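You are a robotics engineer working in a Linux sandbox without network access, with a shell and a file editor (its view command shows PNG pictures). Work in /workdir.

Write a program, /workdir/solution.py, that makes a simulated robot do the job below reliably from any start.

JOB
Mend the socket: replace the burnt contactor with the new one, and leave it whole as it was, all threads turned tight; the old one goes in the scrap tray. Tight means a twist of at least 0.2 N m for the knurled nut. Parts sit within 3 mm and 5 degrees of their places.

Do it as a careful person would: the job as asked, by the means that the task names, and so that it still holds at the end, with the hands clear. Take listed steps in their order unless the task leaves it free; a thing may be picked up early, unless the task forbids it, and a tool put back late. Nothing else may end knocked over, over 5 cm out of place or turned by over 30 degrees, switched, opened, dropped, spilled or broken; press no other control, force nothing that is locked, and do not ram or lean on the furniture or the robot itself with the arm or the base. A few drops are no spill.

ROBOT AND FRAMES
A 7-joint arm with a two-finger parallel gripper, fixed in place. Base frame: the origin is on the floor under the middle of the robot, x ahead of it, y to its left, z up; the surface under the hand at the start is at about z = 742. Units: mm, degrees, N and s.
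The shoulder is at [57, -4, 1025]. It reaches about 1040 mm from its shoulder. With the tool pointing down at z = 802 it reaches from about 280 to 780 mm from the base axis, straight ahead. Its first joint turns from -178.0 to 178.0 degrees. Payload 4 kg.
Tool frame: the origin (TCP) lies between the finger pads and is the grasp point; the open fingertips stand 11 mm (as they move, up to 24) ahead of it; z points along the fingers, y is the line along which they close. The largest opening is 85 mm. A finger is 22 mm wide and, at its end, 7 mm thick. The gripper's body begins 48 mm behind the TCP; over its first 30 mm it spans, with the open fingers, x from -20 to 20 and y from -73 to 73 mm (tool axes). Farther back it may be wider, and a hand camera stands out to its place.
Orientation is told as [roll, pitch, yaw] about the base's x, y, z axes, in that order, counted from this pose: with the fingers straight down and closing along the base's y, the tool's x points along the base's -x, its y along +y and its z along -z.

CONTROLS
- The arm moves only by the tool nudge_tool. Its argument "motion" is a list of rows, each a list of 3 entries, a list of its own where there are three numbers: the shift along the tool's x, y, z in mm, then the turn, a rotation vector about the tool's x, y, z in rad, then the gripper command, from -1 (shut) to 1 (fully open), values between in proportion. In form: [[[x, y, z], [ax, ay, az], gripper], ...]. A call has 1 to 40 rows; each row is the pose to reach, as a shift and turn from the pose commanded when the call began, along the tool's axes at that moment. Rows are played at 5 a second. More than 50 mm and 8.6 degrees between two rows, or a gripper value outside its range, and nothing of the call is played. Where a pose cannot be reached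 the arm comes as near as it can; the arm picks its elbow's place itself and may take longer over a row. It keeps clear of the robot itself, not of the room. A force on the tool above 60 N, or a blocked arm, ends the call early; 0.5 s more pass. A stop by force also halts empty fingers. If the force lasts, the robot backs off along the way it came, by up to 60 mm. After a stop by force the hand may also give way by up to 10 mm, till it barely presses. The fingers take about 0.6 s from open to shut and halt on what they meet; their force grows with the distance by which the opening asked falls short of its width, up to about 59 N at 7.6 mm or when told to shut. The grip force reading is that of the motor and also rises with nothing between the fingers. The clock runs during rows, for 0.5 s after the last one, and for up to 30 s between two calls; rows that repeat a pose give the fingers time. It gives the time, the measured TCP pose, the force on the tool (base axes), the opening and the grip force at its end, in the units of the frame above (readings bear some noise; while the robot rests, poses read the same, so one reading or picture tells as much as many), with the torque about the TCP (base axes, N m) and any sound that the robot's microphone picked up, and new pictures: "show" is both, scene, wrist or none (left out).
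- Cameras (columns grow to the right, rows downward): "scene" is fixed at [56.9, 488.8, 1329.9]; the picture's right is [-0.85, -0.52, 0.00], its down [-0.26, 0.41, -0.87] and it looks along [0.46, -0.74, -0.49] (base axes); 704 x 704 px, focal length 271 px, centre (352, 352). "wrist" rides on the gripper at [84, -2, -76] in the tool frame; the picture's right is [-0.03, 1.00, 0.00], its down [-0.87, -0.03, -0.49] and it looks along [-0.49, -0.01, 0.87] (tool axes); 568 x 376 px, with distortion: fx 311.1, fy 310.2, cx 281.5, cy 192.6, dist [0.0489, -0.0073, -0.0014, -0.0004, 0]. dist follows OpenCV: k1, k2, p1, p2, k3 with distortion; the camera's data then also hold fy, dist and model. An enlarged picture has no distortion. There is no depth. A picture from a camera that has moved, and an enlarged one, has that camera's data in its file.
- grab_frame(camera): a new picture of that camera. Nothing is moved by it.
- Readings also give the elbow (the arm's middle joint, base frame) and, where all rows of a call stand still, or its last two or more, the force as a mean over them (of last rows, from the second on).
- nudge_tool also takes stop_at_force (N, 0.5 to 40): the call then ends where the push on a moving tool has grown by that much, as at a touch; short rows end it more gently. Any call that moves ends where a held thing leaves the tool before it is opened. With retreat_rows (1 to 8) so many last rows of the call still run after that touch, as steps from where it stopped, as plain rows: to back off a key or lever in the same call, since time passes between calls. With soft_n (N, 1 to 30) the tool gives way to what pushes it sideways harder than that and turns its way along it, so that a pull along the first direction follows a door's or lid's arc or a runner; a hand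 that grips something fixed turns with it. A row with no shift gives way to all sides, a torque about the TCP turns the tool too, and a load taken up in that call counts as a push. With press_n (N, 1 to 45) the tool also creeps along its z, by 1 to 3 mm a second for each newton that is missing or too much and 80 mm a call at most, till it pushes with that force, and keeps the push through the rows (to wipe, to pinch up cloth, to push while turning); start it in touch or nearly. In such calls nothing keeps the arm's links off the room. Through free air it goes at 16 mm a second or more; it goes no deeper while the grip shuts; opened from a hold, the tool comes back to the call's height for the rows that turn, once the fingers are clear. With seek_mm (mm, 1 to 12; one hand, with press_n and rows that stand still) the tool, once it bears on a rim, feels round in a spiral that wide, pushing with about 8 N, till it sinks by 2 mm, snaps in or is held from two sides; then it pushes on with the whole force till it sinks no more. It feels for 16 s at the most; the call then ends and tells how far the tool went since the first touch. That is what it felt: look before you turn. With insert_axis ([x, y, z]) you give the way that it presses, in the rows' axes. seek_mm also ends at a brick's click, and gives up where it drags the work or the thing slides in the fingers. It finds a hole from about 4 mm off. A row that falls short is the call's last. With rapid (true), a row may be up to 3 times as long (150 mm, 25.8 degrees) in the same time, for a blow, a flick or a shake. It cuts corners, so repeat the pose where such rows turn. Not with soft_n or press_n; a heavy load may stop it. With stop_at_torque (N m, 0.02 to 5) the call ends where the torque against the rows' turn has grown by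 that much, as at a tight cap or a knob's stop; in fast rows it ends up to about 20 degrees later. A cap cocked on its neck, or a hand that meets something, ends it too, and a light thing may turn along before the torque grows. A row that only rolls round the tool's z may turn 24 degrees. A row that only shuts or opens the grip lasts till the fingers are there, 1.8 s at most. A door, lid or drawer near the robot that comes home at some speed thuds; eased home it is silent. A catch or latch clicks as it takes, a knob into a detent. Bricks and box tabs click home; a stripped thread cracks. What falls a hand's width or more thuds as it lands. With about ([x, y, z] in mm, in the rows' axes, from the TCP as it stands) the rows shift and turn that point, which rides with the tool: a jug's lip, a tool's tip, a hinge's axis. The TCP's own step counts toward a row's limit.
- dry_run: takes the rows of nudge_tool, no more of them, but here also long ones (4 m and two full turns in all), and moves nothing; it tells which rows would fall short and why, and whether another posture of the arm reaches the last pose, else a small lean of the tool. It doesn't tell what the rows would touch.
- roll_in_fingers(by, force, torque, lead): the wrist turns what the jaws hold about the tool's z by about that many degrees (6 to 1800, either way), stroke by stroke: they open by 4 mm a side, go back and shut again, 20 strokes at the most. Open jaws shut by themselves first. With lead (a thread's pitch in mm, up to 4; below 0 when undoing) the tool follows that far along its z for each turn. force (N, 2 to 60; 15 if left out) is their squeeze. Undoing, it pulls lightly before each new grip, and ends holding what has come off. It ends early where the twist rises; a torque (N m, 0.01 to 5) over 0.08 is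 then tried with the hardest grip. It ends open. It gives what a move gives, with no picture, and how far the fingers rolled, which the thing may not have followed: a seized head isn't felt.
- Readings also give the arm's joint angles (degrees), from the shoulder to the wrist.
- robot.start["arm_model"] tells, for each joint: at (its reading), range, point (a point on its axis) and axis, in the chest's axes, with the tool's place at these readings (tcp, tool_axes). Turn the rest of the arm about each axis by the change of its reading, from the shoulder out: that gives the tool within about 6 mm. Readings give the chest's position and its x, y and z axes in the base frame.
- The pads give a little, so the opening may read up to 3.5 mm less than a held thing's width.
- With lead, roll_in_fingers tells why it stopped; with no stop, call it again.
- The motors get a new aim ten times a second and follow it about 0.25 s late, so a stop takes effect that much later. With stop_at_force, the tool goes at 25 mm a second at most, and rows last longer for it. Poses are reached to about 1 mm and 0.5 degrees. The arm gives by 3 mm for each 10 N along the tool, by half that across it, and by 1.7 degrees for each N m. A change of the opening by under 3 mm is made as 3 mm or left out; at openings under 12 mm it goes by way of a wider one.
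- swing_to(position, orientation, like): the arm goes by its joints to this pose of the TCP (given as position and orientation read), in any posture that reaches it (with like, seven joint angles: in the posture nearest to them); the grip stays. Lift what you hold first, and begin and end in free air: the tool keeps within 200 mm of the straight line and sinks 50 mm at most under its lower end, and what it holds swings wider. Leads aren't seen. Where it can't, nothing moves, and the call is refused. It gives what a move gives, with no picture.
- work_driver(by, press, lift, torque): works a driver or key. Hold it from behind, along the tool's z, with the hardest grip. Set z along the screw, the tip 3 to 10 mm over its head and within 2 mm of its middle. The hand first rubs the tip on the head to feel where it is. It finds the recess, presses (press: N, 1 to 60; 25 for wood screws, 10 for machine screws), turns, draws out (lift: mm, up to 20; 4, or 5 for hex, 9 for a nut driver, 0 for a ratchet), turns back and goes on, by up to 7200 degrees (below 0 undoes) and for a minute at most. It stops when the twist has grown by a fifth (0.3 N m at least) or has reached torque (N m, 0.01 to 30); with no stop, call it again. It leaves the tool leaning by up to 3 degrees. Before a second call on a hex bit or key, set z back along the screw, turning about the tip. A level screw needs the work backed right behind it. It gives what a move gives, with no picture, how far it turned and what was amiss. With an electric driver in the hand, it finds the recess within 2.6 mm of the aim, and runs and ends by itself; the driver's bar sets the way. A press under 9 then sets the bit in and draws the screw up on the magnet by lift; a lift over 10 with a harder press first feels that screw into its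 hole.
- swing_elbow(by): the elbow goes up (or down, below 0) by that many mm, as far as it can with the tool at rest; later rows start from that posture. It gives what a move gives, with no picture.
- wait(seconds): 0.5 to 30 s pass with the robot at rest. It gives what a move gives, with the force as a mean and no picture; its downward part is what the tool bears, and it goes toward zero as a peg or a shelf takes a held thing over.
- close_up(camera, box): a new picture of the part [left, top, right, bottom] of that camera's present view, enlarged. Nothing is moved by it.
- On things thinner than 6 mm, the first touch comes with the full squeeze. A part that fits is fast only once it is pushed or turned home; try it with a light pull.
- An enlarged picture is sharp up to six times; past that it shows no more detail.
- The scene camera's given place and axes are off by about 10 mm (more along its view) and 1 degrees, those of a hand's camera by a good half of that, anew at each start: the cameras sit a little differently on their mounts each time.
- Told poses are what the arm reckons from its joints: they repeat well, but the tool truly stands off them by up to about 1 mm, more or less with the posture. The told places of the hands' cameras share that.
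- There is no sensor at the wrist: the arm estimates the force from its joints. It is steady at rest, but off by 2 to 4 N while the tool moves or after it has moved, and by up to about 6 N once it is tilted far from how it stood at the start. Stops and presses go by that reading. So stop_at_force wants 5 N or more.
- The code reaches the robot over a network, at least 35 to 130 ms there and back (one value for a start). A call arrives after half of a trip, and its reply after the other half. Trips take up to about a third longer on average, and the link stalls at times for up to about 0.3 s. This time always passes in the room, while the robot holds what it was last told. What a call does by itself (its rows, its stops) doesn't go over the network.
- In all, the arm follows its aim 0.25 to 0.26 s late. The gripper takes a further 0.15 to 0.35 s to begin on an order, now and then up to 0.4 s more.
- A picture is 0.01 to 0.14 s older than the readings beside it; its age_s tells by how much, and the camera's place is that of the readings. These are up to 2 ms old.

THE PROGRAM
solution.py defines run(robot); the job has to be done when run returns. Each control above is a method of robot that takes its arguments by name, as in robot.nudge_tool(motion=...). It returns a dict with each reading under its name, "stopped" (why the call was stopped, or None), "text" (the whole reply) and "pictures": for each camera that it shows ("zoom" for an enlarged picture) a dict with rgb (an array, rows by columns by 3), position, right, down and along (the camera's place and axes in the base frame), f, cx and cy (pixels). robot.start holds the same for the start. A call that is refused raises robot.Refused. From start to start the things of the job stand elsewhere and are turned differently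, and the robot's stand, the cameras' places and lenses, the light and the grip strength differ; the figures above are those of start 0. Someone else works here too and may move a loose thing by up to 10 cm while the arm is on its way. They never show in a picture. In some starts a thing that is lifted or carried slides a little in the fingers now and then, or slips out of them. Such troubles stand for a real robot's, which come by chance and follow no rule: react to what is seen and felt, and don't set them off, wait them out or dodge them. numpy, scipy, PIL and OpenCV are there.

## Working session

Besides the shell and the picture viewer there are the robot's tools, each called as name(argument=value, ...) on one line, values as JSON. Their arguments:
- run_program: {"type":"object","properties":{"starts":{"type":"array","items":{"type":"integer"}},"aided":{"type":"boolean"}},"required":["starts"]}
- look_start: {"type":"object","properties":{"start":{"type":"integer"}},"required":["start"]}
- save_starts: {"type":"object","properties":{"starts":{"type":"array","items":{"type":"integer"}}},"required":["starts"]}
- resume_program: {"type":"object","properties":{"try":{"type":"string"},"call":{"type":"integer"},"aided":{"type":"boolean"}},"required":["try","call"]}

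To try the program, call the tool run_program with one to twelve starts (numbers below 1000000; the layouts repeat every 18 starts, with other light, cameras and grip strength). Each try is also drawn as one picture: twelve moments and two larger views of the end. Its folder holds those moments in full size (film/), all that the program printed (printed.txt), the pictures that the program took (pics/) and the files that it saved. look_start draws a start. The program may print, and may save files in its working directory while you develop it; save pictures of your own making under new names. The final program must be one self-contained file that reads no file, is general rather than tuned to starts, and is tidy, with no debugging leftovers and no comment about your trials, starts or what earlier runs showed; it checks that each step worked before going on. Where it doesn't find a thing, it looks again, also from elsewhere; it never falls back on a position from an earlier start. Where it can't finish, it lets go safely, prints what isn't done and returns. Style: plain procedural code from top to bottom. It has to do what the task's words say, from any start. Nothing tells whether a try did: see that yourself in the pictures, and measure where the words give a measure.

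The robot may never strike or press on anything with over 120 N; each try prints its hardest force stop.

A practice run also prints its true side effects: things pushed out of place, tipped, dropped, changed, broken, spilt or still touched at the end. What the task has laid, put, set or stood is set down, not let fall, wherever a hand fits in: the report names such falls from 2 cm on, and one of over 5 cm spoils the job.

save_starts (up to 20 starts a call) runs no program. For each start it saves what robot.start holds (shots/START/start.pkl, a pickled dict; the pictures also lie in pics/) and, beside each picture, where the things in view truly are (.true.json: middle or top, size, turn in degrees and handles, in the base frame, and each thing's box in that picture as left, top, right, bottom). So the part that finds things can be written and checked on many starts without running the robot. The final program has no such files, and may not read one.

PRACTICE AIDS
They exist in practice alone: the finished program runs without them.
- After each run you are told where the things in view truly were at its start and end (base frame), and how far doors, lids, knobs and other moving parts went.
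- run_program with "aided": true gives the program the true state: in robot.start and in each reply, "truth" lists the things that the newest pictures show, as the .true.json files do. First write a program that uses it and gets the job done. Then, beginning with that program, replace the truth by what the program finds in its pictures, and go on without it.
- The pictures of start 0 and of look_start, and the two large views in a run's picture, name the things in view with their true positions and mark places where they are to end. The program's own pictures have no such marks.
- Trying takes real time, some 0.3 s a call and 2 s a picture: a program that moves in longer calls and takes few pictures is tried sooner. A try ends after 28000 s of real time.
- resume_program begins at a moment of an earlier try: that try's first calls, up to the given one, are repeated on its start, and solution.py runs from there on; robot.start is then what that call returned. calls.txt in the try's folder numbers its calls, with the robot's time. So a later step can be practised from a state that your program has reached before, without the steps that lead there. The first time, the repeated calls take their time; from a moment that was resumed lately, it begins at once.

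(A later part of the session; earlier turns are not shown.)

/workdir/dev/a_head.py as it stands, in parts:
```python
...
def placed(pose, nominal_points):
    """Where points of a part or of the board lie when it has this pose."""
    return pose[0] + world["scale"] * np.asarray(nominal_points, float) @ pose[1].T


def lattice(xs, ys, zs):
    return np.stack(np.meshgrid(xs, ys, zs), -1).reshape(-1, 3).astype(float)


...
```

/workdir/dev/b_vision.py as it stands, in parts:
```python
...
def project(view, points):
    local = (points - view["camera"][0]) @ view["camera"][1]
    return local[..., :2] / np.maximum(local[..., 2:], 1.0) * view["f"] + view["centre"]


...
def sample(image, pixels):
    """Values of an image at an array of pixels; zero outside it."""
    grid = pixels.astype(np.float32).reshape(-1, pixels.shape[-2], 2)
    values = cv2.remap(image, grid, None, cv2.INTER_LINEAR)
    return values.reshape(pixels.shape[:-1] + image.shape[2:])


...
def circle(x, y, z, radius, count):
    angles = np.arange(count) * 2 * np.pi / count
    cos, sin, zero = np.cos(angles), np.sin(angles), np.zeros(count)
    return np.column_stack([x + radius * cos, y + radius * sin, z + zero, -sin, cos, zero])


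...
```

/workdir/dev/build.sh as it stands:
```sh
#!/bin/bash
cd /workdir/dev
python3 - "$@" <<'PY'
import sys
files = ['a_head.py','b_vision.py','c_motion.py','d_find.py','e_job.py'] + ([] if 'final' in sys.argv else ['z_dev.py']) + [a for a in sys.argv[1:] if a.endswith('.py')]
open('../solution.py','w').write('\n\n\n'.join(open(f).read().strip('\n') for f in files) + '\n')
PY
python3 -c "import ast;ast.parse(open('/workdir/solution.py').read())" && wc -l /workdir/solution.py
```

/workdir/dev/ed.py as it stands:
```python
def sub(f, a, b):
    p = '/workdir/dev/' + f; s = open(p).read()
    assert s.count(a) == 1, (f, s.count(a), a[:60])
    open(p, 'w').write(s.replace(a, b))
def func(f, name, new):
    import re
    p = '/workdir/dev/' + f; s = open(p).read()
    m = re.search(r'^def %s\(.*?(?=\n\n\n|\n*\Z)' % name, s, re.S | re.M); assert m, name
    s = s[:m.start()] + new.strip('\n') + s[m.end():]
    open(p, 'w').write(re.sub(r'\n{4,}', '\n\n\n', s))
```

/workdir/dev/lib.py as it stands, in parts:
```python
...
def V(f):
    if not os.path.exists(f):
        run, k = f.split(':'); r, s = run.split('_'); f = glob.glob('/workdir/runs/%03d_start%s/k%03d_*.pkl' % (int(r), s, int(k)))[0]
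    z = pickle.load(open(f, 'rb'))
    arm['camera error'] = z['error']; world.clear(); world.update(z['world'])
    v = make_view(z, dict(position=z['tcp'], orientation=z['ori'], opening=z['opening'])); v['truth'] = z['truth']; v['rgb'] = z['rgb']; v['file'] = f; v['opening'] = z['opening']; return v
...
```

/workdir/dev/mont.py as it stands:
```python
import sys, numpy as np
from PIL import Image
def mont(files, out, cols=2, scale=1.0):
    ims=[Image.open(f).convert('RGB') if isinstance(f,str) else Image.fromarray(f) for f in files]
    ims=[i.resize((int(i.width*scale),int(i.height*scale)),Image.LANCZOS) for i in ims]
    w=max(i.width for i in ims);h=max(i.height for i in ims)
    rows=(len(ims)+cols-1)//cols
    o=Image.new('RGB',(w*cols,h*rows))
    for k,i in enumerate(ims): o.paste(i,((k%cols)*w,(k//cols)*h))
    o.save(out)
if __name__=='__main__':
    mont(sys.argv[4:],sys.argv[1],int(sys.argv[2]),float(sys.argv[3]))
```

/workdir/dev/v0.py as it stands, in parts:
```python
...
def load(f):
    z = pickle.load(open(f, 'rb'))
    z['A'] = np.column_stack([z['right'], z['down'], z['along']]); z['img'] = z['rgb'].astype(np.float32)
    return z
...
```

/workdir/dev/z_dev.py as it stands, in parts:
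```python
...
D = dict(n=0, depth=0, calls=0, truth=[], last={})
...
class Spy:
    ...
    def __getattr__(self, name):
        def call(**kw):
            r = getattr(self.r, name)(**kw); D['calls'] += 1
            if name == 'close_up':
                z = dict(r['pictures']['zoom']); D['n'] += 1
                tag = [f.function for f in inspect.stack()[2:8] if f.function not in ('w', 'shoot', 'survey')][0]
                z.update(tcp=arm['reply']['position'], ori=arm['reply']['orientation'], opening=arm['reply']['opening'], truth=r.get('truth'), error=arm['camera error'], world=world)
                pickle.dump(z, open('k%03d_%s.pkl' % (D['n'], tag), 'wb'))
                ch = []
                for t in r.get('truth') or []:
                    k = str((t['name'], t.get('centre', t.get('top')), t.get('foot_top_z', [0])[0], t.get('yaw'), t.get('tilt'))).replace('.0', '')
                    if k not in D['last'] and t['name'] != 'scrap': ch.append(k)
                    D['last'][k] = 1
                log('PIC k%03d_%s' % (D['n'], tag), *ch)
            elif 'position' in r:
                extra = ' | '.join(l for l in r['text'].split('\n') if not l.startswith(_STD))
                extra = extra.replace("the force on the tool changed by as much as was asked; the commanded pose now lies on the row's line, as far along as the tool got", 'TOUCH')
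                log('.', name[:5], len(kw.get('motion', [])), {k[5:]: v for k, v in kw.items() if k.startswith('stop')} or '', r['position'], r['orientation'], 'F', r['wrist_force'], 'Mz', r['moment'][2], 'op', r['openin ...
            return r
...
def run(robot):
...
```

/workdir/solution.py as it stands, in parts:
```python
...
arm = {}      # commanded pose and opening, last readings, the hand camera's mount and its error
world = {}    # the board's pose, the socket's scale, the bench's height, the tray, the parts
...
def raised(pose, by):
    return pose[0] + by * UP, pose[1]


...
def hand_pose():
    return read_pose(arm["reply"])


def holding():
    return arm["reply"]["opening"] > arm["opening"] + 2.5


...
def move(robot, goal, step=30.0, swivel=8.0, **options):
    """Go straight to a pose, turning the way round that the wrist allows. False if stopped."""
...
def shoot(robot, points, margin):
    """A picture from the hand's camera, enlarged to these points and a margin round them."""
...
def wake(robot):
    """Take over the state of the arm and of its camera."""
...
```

```bash
cd /workdir && for s in 0 4 8 13 14; do echo "== $s"; dev/L 10_$s 0 600 'take_hold|check_hold|> (refit|take_off|scrap|undo|start)' | sed -E 's/^[0-9.]+ #[0-9]+ //; s/< take_hold hold=/ TAKE/; s/< check_hold True hold=//; s/< check_hold False.*/LOST/' | tr '\n' ' ' | sed 's/ > /\n/g' | cut -c1-260; echo; done; dev/L 10_14 545 570 'stopped|PIC|hold'; python3 dev/lib.py 3 0.8 10_8:35 10_4:40 10_1:18 10_1:17 $(ls runs/010_start14/k*locate.pkl | sed -n 2,3p)
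```

```text
== 0
> undo_nut left nut  TAKE<[0.3 0.3 39.4] T[0.1 0.1 0 ]> PIC k013_check_hold ('knurled nut',[420,225,787],772,0,0) <[-1.9 0 41. ] T[-0.4 -1.2 0 ]>
undo_nut right nut  TAKE<[-0.3 0.4 39.4] T[0.2 0 0 ]> PIC k016_check_hold ('knurled nut',[407,114,787],772,-90,0) <[-0.7 0.1 40.2] T[0.1 -0.3 0 ]>
take_off finned bridge  TAKE<[-0.3 0.3 23.7] T[0 0.1 -0.1]> PIC k020_check_hold ('finned bridge',[416,341,784],772,-95,0) <[-0.6 -0.1 23.7] T[0. 0 -0.1]>
take_off pusher block  TAKE<[0.2 0.4 32.3] T[-0.2 0 -0.1]> PIC k024_check_hold ('pusher block',[323,215,783],773,-95,0) <[-0.9 -0.2 33. ] T[-0.2 -0.9 -0.2]>
take_off guide frame  TAKE<[0.4 0.1 22.3] T[-0.2 -0.1 0.2]> PIC k028_check_hold ('guide frame',[362,488,777],772,-95,0) <[0.3 -0.3 22.4] T[-0.2 -0.1 0.1]>
scrap burnt contactor  TAKE<[0.2 0.3 24.5] T[0 0.2 0.1]> PIC k033_check_hold ('burnt contactor',[664,-84,795],787,7,0) <[0.1 -0.1 24.5] T[0 0.2 0 ]>
refit new contactor  TAKE<[-0.1 0.2 24.9] T[-0.1 0 0.1]> PIC k038_check_hold ('contactor',[603,170,793],786,-95,0) <[-0.7 -0.3 25. ] T[-0.1 -0.2 0 ]>
refit guide frame  TAKE<[0.4 -0.5 22.3] T[0.2 -0.2 -0.2]> PIC k042_check_hold ('guide frame',[604,170,841],835,-95,0) <[0.2 -0.2 22.3] T[0.2 -0.2 -0.2]>
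refit pusher block guide frame  TAKE<[-0.1 0 32.3] T[0 0.1 -0.2]> PIC k046_check_hold ('pusher block',[603,171,811],801,-95,0) <[-0.4 -0.3 32.3] T[0. 0.1 -0.2]>
refit finned bridge  TAKE<[0.3 0.1 23.4] T[0 0.1 -0.2]> LOST  TAKE<[0.3 -0.3 23.8] T[0. 0.1 0.1]> LOST  TAKE<[0.4 0 23. ] T[0 0.1 -0.1]> PIC k054_check_hold ('finned bridge',[603,170,847],835,-95,0) <[0.4 0.2 23. ] T[0 0.1 -0.1]>
start_nut left nut  TAKE<[0.8 -0.1 39.9] T[0. 0.1 0 ]> PIC k058_check_hold ('knurled nut',[607,216,851],836,-2,0) <[0.8 -0.1 39.9] T[0. 0.1 0 ]> 

== 4
> undo_nut left nut  TAKE<[0.2 0 38. ] T[0.1 0.1 0 ]> PIC k013_check_hold ('knurled nut',[329,-375,788],774,150,1) <[-0.4 0.1 39.6] T[-0.3 0.5 0 ]>
undo_nut right nut  TAKE<[0.9 0.2 38. ] T[0 0.1 0 ]> PIC k016_check_hold ('knurled nut',[225,-374,789],776,86,1) <[-1.1 -0.4 38.6] T[-0.2 0.2 0 ]>
take_off finned bridge  TAKE<[0.7 -0.3 24.1] T[0 -0.1 0 ]> PIC k020_check_hold ('pusher block',[276,-546,792],782,178,0) ('finned bridge',[433,-378,786],776,178,0) <[0.6 -0.6 24.2] T[0 -0.1 0 ]>
take_off pusher block  TAKE<[0.4 -0.1 31.8] T[0.1 0.1 0.1]> PIC k024_check_hold ('pusher block',[274,-280,785],776,178,0) <[-0.8 -0.3 32.5] T[0.7 -0.8 0.3]>
take_off guide frame  TAKE<[0. -0.1 23.5] T[0. 0 0.4]> PIC k028_check_hold ('guide frame',[533,-280,780],775,178,0) <[0. -0.4 23.5] T[0. 0 0.2]>
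scrap burnt contactor  TAKE<[0.5 -0.4 24.8] T[0.1 0.1 0.2]> PIC k033_check_hold ('burnt contactor',[7,-656,798],791,-80,0) <[0.5 -0.4 24.9] T[0.1 0.1 0.2]>
refit new contactor  TAKE<[0 -0.1 25.3] T[0.1 -0.1 0 ]> LOST 

== 8
> undo_nut left nut  TAKE<[0.4 0.2 37.4] T[0.2 0.1 0 ]> PIC k014_check_hold ('knurled nut',[428,450,785],771,64,3) <[-0.8 0.2 38.4] T[-0.8 1.8 0 ]>
undo_nut right nut  TAKE<[0.6 0.2 37.4] T[0.1 -0.2 0 ]> PIC k017_check_hold ('knurled nut',[439,224,785],771,72,3) <[-1.4 -0.1 38.5] T[0. 1.2 0 ]>
take_off finned bridge  TAKE<[0.3 -0.1 24.8] T[-0.1 0.1 0 ]> PIC k021_check_hold ('finned bridge',[341,227,782],772,-87,0) <[-0.1 0.1 24.8] T[-0.1 0.1 0 ]>
take_off pusher block  TAKE<[-0.9 0 31.3] T[-0.1 0.1 0.1]> PIC k025_check_hold ('pusher block',[331,430,780],772,-87,0) <[-1.1 0.3 32.7] T[-0.2 -0.5 0 ]>
take_off guide frame  TAKE<[0.1 0.1 23.3] T[-0.1 0.1 0.3]> PIC k029_check_hold ('guide frame',[408,556,777],773,-87,0) <[-0.1 -0.2 23.3] T[-0.1 0.1 0.2]>
scrap burnt contactor  TAKE<[0.2 0 25.4] T[0.1 0.1 0 ]> PIC k034_check_hold ('burnt contactor',[725,89,794],788,-13,0) <[-0.5 0 25.2] T[0.1 -0.4 -0.1]> PIC k036_check_hold ('burnt contactor',[306,537,779],772,-87,1) <[-0.4 -0.1 26.1] T[0 -0.3 -0.1]>  TAKE<[0.6

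== 13
> undo_nut left nut  TAKE<[0. 0.2 39.5] T[0.2 0 0 ]> PIC k013_check_hold ('knurled nut',[371,-344,782],767,113,3) <[-1.1 -0.4 40.9] T[0 -2.5 0 ]>
undo_nut right nut  TAKE<[-0.3 0.1 39.5] T[0 0.1 0 ]> PIC k016_check_hold ('knurled nut',[261,-315,783],768,-78,2) <[-0.7 0 40.3] T[-1.1 -1.5 0 ]>
take_off finned bridge  TAKE<[-0.1 -0.3 23.5] T[-0.2 0 -0.2]> PIC k020_check_hold ('finned bridge',[488,-328,780],768,-179,0) <[-0.6 -0.3 23.4] T[-0.2 0 -0.2]>
take_off pusher block  TAKE<[-0.1 -0.5 31.8] T[-0.1 0 0 ]> PIC k024_check_hold ('pusher block',[639,-266,779],769,-179,0) <[-0.2 -0.4 31.8] T[-0.1 0 0 ]>
take_off guide frame  TAKE<[0.1 -0.3 22. ] T[0 0 -0.]> PIC k028_check_hold ('guide frame',[341,-255,775],769,-179,0) <[0.1 -0.6 22. ] T[0 0 0.1]>
scrap burnt contactor  TAKE<[0. -0.4 24.8] T[0.2 0 0 ]> PIC k033_check_hold ('burnt contactor',[124,-648,792],784,-69,0) <[-0.1 -0.2 24.7] T[0.2 0 0 ]>
refit new contactor  TAKE<[-0.1 -0.7 24.7] T[-0.1 0.2 -0.1]> PIC k040_check_hold ('contactor',[348,-538,790],782,-178,0) <[0 -0.4 24.6] T[-0.1 0.2 -0.2]>
refit guide frame  TAKE<[-0.5 -0.7 22.3] T[-0.1 0.1 0 ]> PIC k044_check_hold ('guide frame',[348,-538,837],832,-179,0) <[-0.4 -0.5 22.3] T[-0.1 0.1 -0.1]>
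refit pusher block guide frame  TAKE<[-0.2 -0.3 31.9] T[-0.2 -0.1 0 ]> PIC k048_check_hold ('pusher block',[349,-537,809],799,-179,0) <[-0.4 0 32.6] T[-0.6 -0.9 -0.3]>
refit finned bridge  TAKE<[-1.1 0.2 23.3] T[0.1 0 -0.1]> PIC k052_check_hold ('finned bridge',[349,-536,845],833,-179,0) <[-0.7 -0.6 23. ] T[0.2 0 -0.1]>
start_nut left nut  TAKE<[-0.6 -0.2 39.8] T[-0.1 0.2 0 ]> PIC k056_check_hold ('knurled nut',[394,-536,848],834,111,0) <[-0.4 -0.5 39.8] T[-0.1 0.2 0 ]> 

== 14
> undo_nut left nut  TAKE<[0.3 -0.1 39.3] T[0. 0 0.]> PIC k014_check_hold ('knurled nut',[451,372,772],758,-123,0) <[-1.1 0.1 44.6] T[0 0.3 0 ]>
undo_nut right nut  TAKE<[-0.4 0.3 39.3] T[0.1 0 0 ]> PIC k017_check_hold ('knurled nut',[445,260,776],762,174,1) <[-0.5 0.2 39.3] T[0.1 0 -3.3]>
take_off finned bridge  TAKE<[0 -0.1 23. ] T[0 0.1 -0.1]> PIC k021_check_hold ('finned bridge',[432,487,774],762,-90,0) <[-0.1 0.3 23. ] T[0 0.1 0 ]>
take_off pusher block  TAKE<[-0.3 0.1 31.5] T[0.1 0.1 -0.2]> PIC k025_check_hold ('pusher block',[359,194,772],762,-90,0) <[-0.8 0.1 33. ] T[0.2 -0.7 0 ]>
take_off guide frame  TAKE<[-0.9 -0.1 21.7] T[0. -0.1 -0.2]> LOST  TAKE<[0.3 -0.2 22. ] T[0.1 0.1 0 ]> PIC k032_check_hold ('guide frame',[346,589,767],762,-90,0) <[-0.5 -0.2 24.2] T[0.1 -0.1 0.1]>
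scrap burnt contactor  TAKE<[0.5 -0.4 24.3] T[0. 0.1 0.1]> PIC k037_check_hold ('burnt contactor',[741,62,785],778,-10,0) <[0.1 -0.4 24.3] T[0. 0.1 0.1]>
refit new contactor  TAKE<[-0.9 0.1 25.3] T[-0.2 0.1 -0.2]> PIC k042_check_hold ('contactor',[636,328,782],774,90,1) <[-1.1 -0.4 25.3] T[-0.2 0.1 -0.1]>
refit guide frame  TAKE<[0.6 -0.3 21.9] T[0.3 -0.1 -0.3]> LOST  TAKE<[-0.2 -0.2 23. ] T[0.2 0.1 0 ]> PIC k048_check_hold ('guide frame',[636,329,829],824,-90,0) <[-0.2 -0.5 23.1] T[0.2 0.1 -0.1]> PIC k049_check_hold ('guide frame',[637,329,829],823,-90,1) <[-0
refit pusher block guide frame  TAKE<[0.2 0.3 32. ] T[0.2 0.2 0.1]> PIC k053_check_hold ('pusher block',[636,329,800],790,-90,0) <[-0.1 0.1 32. ] T[0.2 0.2 0.1]>
refit finned bridge  TAKE<[0.4 0.1 23.5] T[0.2 0.1 0.1]> LOST 

545.4 #308 < height_over 0.28
545.4 #308 < insert True hold=<[-0.1 0.1 32. ] T[0.2 0.2 0.1]>
550.3 #312 PIC k054_see_part
554.5 #315 PIC k055_see_part
560.0 #320 PIC k056_pick
560.0 #320 < take_hold hold=<[0.4 0.1 23.5] T[0.2 0.1 0.1]>
561.3 #321 < pick hold=<[0.4 0.1 23.5] T[0.2 0.1 0.1]>
561.3 #322 . nudge 3 [431.7,487.3,853.6] [0.2,-0.1,-89.6] F [1.3,0.0,-1.4] Mz 0.22 op 36.3 0.1 J3,7 [-21,26] heard: thud | stopped in row 3: the held thing left the tool; the commanded pose is now the measured 
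562.8 #322 < check_hold False pose=<[431.9 487.6 731.6] [0. 0 -89.7]>
565.5 #325 PIC k057_see_part ('finned bridge',[437,488,754],731,-89,90)
```

View /tmp/m.png

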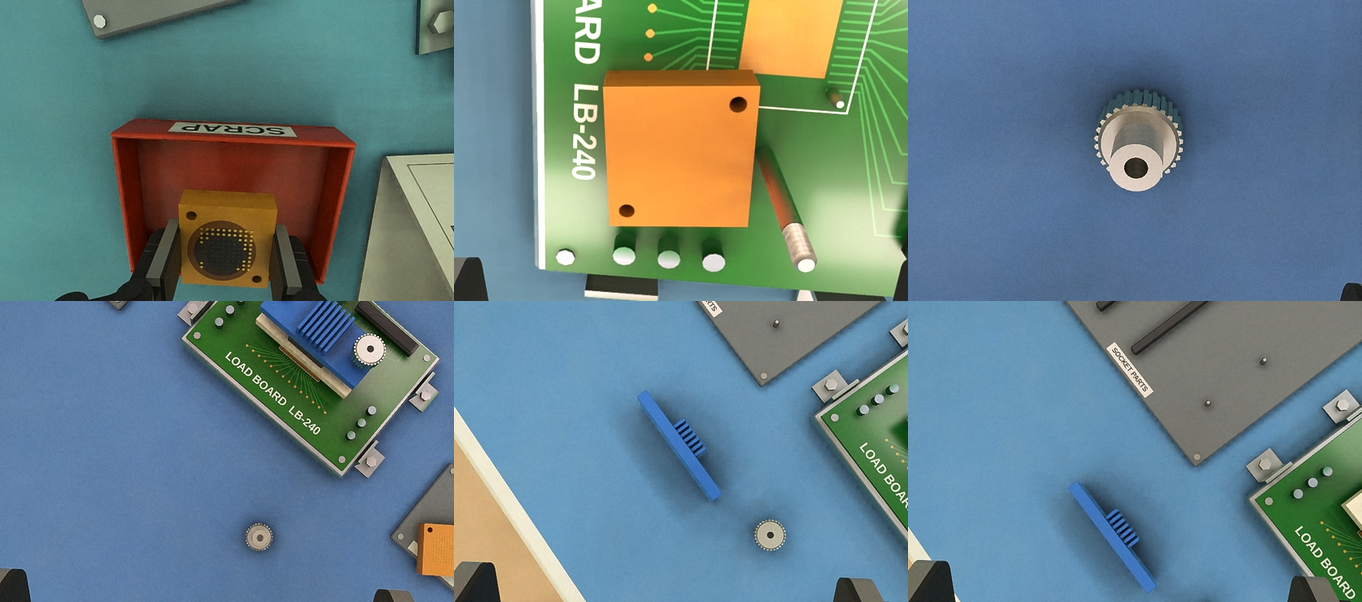

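```bash
cd /workdir && for s in 0 14; do grep -B4 -A8 "left the tool" runs/010_start$s/log.txt | grep -E "nudge|PIC" | sed -E 's/ +/ /g; s/J3,7 \[[^]]*\]//; s/; the commanded.*//' | cut -c1-200 | grep -v "op 8[45]"; echo; done; ls runs/010_start14/film; grep -c . runs/010_start14/printed.txt
```

```text
 515.4 #294 . nudge 3 [416.5, 341.5, 775.0] [0.0, -0.1, -95.4] F [1.0, 1.3, -4.8] Mz -0.03 op 46.8 53.0  
 516.6 #295 . nudge 3 [416.2, 341.5, 863.7] [0.1, 0.0, -95.4] F [-0.5, 1.0, 0.5] Mz 0.05 op 37.2 0.1  stopped in row 3: the held thing left the tool
 518.0 #296 . nudge 2 [416.2, 341.5, 819.8] [0.0, -0.1, -95.3] F [-0.3, -0.1, 2.5] Mz 0.04 op 37.2 0.1  
 520.5 #298 PIC k050_see_part ('finned bridge', [429, 337, 754], 742, -109, 0)
 528.1 #306 . nudge 3 [430.0, 337.4, 774.9] [0.0, -0.1, -109.1] F [-0.4, -1.0, -4.7] Mz -0.07 op 46.8 53.2  
 529.4 #307 . nudge 3 [430.1, 337.0, 864.3] [0.1, 0.0, -109.0] F [0.1, 1.0, -0.4] Mz 0.11 op 37.2 0.0  stopped in row 3: the held thing left the tool
 530.6 #308 . nudge 2 [429.8, 338.0, 819.3] [0.0, -0.1, -109.0] F [0.4, 0.2, 2.0] Mz 0.25 op 37.2 0.1  
 533.1 #310 PIC k052_see_part ('finned bridge', [419, 335, 754], 742, -108, 0)

 376.3 #183 . nudge 14 [634.9, 329.0, 844.9] [-0.1, -0.1, -89.9] F [2.2, -0.2, -2.1] Mz -0.04 op 53.1 55.0  
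 379.9 #184 . nudge 1 [634.7, 329.1, 850.7] [-0.1, -0.1, -89.9] F [1.0, 0.6, -1.9] Mz 0.08 op 53.1 55.2  
 380.6 #185 . nudge 10 [358.1, 322.3, 850.7] [0.0, -0.1, -89.8] F [2.7, 0.5, 0.2] Mz 0.17 op 43.2 0.0  heard: thud | stopped in row 10: the held thing left the tool
 383.4 #186 . nudge 10 [366.4, 268.5, 1092.7] [0.1, 30.1, -138.8] F [1.3, 0.2, 0.4] Mz 0.0 op 43.2 0.1  
 388.2 #189 PIC k029_free_spots ('guide frame', [359, 321, 736], 731, -86, 0)
 479.6 #262 . nudge 3 [344.4, 588.3, 763.2] [0.2, 0.1, -89.7] F [0.6, 1.3, -1.7] Mz 0.11 op 53.1 54.3  
 481.0 #263 . nudge 3 [345.0, 588.4, 851.3] [0.2, 0.2, -89.7] F [2.3, 1.8, -1.4] Mz 0.0 op 43.2 0.1  stopped in row 3: the held thing left the tool
 482.3 #264 . nudge 2 [345.1, 588.9, 809.0] [0.1, 0.0, -89.2] F [2.8, 1.4, 0.3] Mz 0.08 op 43.2 0.1  
 484.6 #266 PIC k046_see_part ('guide frame', [346, 589, 736], 731, -87, 0)
 560.0 #321 . nudge 3 [432.3, 486.6, 765.6] [0.2, -0.1, -89.6] F [0.7, 0.9, -4.2] Mz -0.02 op 46.7 59.7  
 561.3 #322 . nudge 3 [431.7, 487.3, 853.6] [0.2, -0.1, -89.6] F [1.3, 0.0, -1.4] Mz 0.22 op 36.3 0.1  heard: thud | stopped in row 3: the held thing left the tool
 562.8 #323 . nudge 2 [432.1, 487.6, 809.5] [0.2, -0.2, -89.6] F [0.9, -0.2, -0.6] Mz 0.23 op 36.3 0.1  
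 565.5 #325 PIC k057_see_part ('finned bridge', [437, 488, 754], 731, -89, 90)

00_0s.png
01_23s.png
02_64s.png
03_91s.png
04_119s.png
05_173s.png
06_222s.png
07_307s.png
08_383s.png
09_476s.png
10_666s.png
11_732s.png
1
```

```bash
cd /workdir/dev && python3 - <<'EOF'
from ed import *
sub('z_dev.py', '''            r = getattr(self.r, name)(**kw); D['calls'] += 1
''', '''            with open('states.pkl', 'ab') as f: pickle.dump((D['calls'], {k: v for k, v in arm.items() if k != 'reply'}, {k: v for k, v in world.items() if k != 'overview'}), f)
            r = getattr(self.r, name)(**kw); D['calls'] += 1
''')
EOF
cat > resume.py <<'EOF'
"""resume.py try call codefile : builds solution.py that restores the state at that call and runs resumed(robot)"""
import sys, pickle, base64, subprocess, glob, os
r, s = sys.argv[1].split('_'); d = '/workdir/runs/%03d_start%s' % (int(r), s); call = int(sys.argv[2])
f = open(d + '/states.pkl', 'rb')
while True:
    n, a, w = pickle.load(f)
    if n == call: break
code = sys.argv[3]
if os.path.exists(code): code = open(code).read()
open('/workdir/dev/_resume.py', 'w').write('''
import base64
def P(name): return [p for p in world['parts'] if name in p['name']][0]
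def _run(robot):
    a, w = pickle.loads(base64.b64decode(%r)); arm.update(a); world.update(w); arm['reply'] = robot.start; D['calls'] = %d
%s
''' % (base64.b64encode(pickle.dumps((a, w))), call, ''.join('    ' + l + '\n' for l in code.split('\n'))))
subprocess.run(['/workdir/dev/build.sh', '_resume.py'])
EOF
cat > /tmp/mk.py <<'EOF'
exec(open('/workdir/dev/lib.py').read().split("if __name__")[0])
v = V('10_0:49'); print(v['file'])
class R: start = pickle.load(open('/workdir/runs/008_start0/start.pkl', 'rb'))
w = dict(world); e = arm['camera error']; wake(R); arm['camera error'] = e; del arm['reply']
pickle.dump((294, arm, w), open('/workdir/runs/010_start0/states.pkl', 'wb'))
EOF
python3 /tmp/mk.py; cat > /tmp/code.py <<'EOF'
arm['aim'] = hand_pose(); arm['opening'] = 36.9
b = P('bridge')
for i in range(8):
    shoot(robot, hand_pose()[0][None], 60)
    if not move(robot, raised(arm['aim'], 11), step=4): break
shoot(robot, hand_pose()[0][None], 60)
for i in range(4):
    if holding(): move(robot, raised(arm['aim'], -88))
    if holding(): move(robot, raised(arm['aim'], 88))
    shoot(robot, hand_pose()[0][None], 60)
EOF
python3 resume.py 10_0 294 /tmp/code.py
```

```text
/workdir/runs/010_start0/k049_pick.pkl
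1323 /workdir/solution.py
```

resume_program(try="010_start0", call=294, aided=true)

```text
start 0: the program ran to its end; ended at 523 s after 15 calls; force stops 0; side effects: none; picture: runs/011_start0/film.png
truly, at the start (base frame, mm): contactor middle [503.0, -26.0, 755.0], turned 178.0 degrees; guide frame middle [603.0, 170.0, 786.0], turned -95.0 degrees; pusher block middle [603.0, 170.0, 794.0], turned -95.0 degrees; finned bridge middle [603.0, 170.0, 816.0], turned -95.0 degrees; knurled nut middle [607.0, 216.0, 829.0], turned -95.0 degrees; knurled nut middle [599.0, 125.0, 830.0], turned 46.0 degrees; burnt contactor middle [603.0, 170.0, 773.0], turned -95.0 degrees; scrap top [663.0, -83.0, 746.0], turned -86.0 degrees; scrap tray middle [663.0, -83.0, 756.0], turned -86.0 degrees
truly, at the end (base frame, mm): contactor middle [603.0, 170.0, 773.0], turned -95.0 degrees; guide frame middle [604.0, 171.0, 786.0], turned -95.0 degrees; pusher block middle [604.0, 171.0, 794.0], turned -95.0 degrees; finned bridge middle [419.0, 343.0, 754.0], turned -94.0 degrees; knurled nut middle [421.0, 227.0, 756.0], turned 0.0 degrees; knurled nut middle [409.0, 115.0, 756.0], turned -90.0 degrees; burnt contactor middle [664.0, -84.0, 753.0], turned 7.0 degrees; scrap top [663.0, -83.0, 746.0], turned -86.0 degrees
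```

```bash
cd /workdir && dev/L 11_0 | sed -E "s/\('(knurled|guide|pusher|contactor|burnt|scrap|leaflet)[^)]*\)//g" | cut -c1-190
```

```text
516.6 #295 PIC k001__run    ('finned bridge',[416,342,764],752,-95,0) ('knurled nut',[421,227,
516.6 #296 . nudge 3 [416.2,341.5,785.9] [0.0,-0.1,-95.4] F [-0.4,0.6,-4.7] Mz -0.09 op 46.8 53.3 J3,7 [-11,30]
518.0 #297 PIC k002__run ('finned bridge',[416,342,775],763,-95,0)
518.0 #298 . nudge 3 [416.4,341.6,796.7] [0.0,-0.1,-95.4] F [-0.2,0.4,-3.5] Mz 0.03 op 46.8 53.4 J3,7 [-12,30]
519.2 #299 PIC k003__run ('finned bridge',[416,342,785],774,-95,0)
519.2 #300 . nudge 3 [416.8,341.7,807.7] [0.0,-0.1,-95.4] F [0.7,0.4,-4.5] Mz 0.04 op 46.8 53.0 J3,7 [-12,31]
520.5 #301 PIC k004__run ('finned bridge',[417,342,796],785,-95,0)
520.5 #302 . nudge 3 [416.7,341.4,819.2] [0.0,0.0,-95.4] F [0.8,0.8,-4.3] Mz -0.12 op 46.8 52.9 J3,7 [-12,31]
521.7 #303 PIC k005__run ('finned bridge',[416,341,808],796,-95,0)
521.7 #304 . nudge 3 [416.8,341.4,830.1] [0.0,0.0,-95.4] F [0.4,0.8,-1.8] Mz -0.21 op 37.2 0.0 J3,7 [-13,31] stopped in row 3: the held thing left the tool; the commanded pose is now the mea
522.9 #305 PIC k006__run ('finned bridge',[419,343,754],742,-94,0)
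522.9 #306 PIC k007__run
522.9 #307 PIC k008__run
522.9 #308 PIC k009__run
522.9 #309 PIC k010__run
522.9 #309 END
```

```bash
cd /workdir && cat > dev/t7.py <<'EOF'
exec(open('/workdir/dev/lib.py').read().split("if __name__")[0])
s = pickle.load(open('/workdir/runs/008_start0/start.pkl', 'rb')); m = s['arm_model']; print(m)
out = []
for f, z in (('10_13:2', 0), ('10_13:2', 10), ('10_4:2', 10)):
    v = V(f); xs = np.arange(-135, 135, 0.4); ys = np.arange(85, -85, -0.4)
    pts = placed(world['board'], lattice(xs, ys, [z])).reshape(len(ys), len(xs), 3)
    im = sample(v['image'], project(v, pts)).astype(np.uint8).copy()
    for x in range(-120, 121, 20):
        for y in range(-80, 81, 20): cv2.circle(im, (int((x + 135) / 0.4), int((85 - y) / 0.4)), 2 if x and y else 3, (255, 0, 0), -1)
    out.append(im)
out.append(cv2.resize(cv2.imread('/workdir/runs/006_start0/k014_bridge_scene.png')[:, :, ::-1], (425, 425)))
mont(out, '/tmp/m.png', 2, 1)
EOF
python3 dev/t7.py
```

```text
{'at': [-33.72, 25.22, -64.29, 91.11, 23.07, 78.34, 146.78], 'range': [[-175.0, 175.0], [-126.0, 126.0], [-175.0, 175.0], [2.0, 145.0], [-175.0, 175.0], [-117.0, 117.0], [-175.0, 175.0]], 'point': [[60.0, 0.0, -128.4], [57.0, -4.5, 0.0], [128.0, -59.5, 190.3], [199.8, -104.1, 383.1], [367.9, 12.8, 343.4], [454.6, 69.7, 321.9], [454.4, 69.9, 154.5]], 'axis': [[0.0, 0.0, 1.0], [0.5551, 0.8318, 0.0], [-0.3544, 0.2366, -0.9047], [-0.4371, 0.8134, 0.3839], [-0.8196, -0.536, 0.2023], [-0.5473, 0.837, 0.0002], [0.0003, 0.0, 1.0]], 'slides': [False, False, False, False, False, False, False], 'tcp': [454.4, 69.9, 12.4], 'tool_axes': [[-1.0, 0.0008, 0.0003], [0.0008, 1.0, 0.0], [-0.0003, 0.0, -1.0]]}Traceback (most recent call last):
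  File "/workdir/dev/t7.py", line 6, in <module>
    pts = placed(world['board'], lattice(xs, ys, [z])).reshape(len(ys), len(xs), 3)
                 ~~~~~^^^^^^^^^
KeyError: 'board'
```

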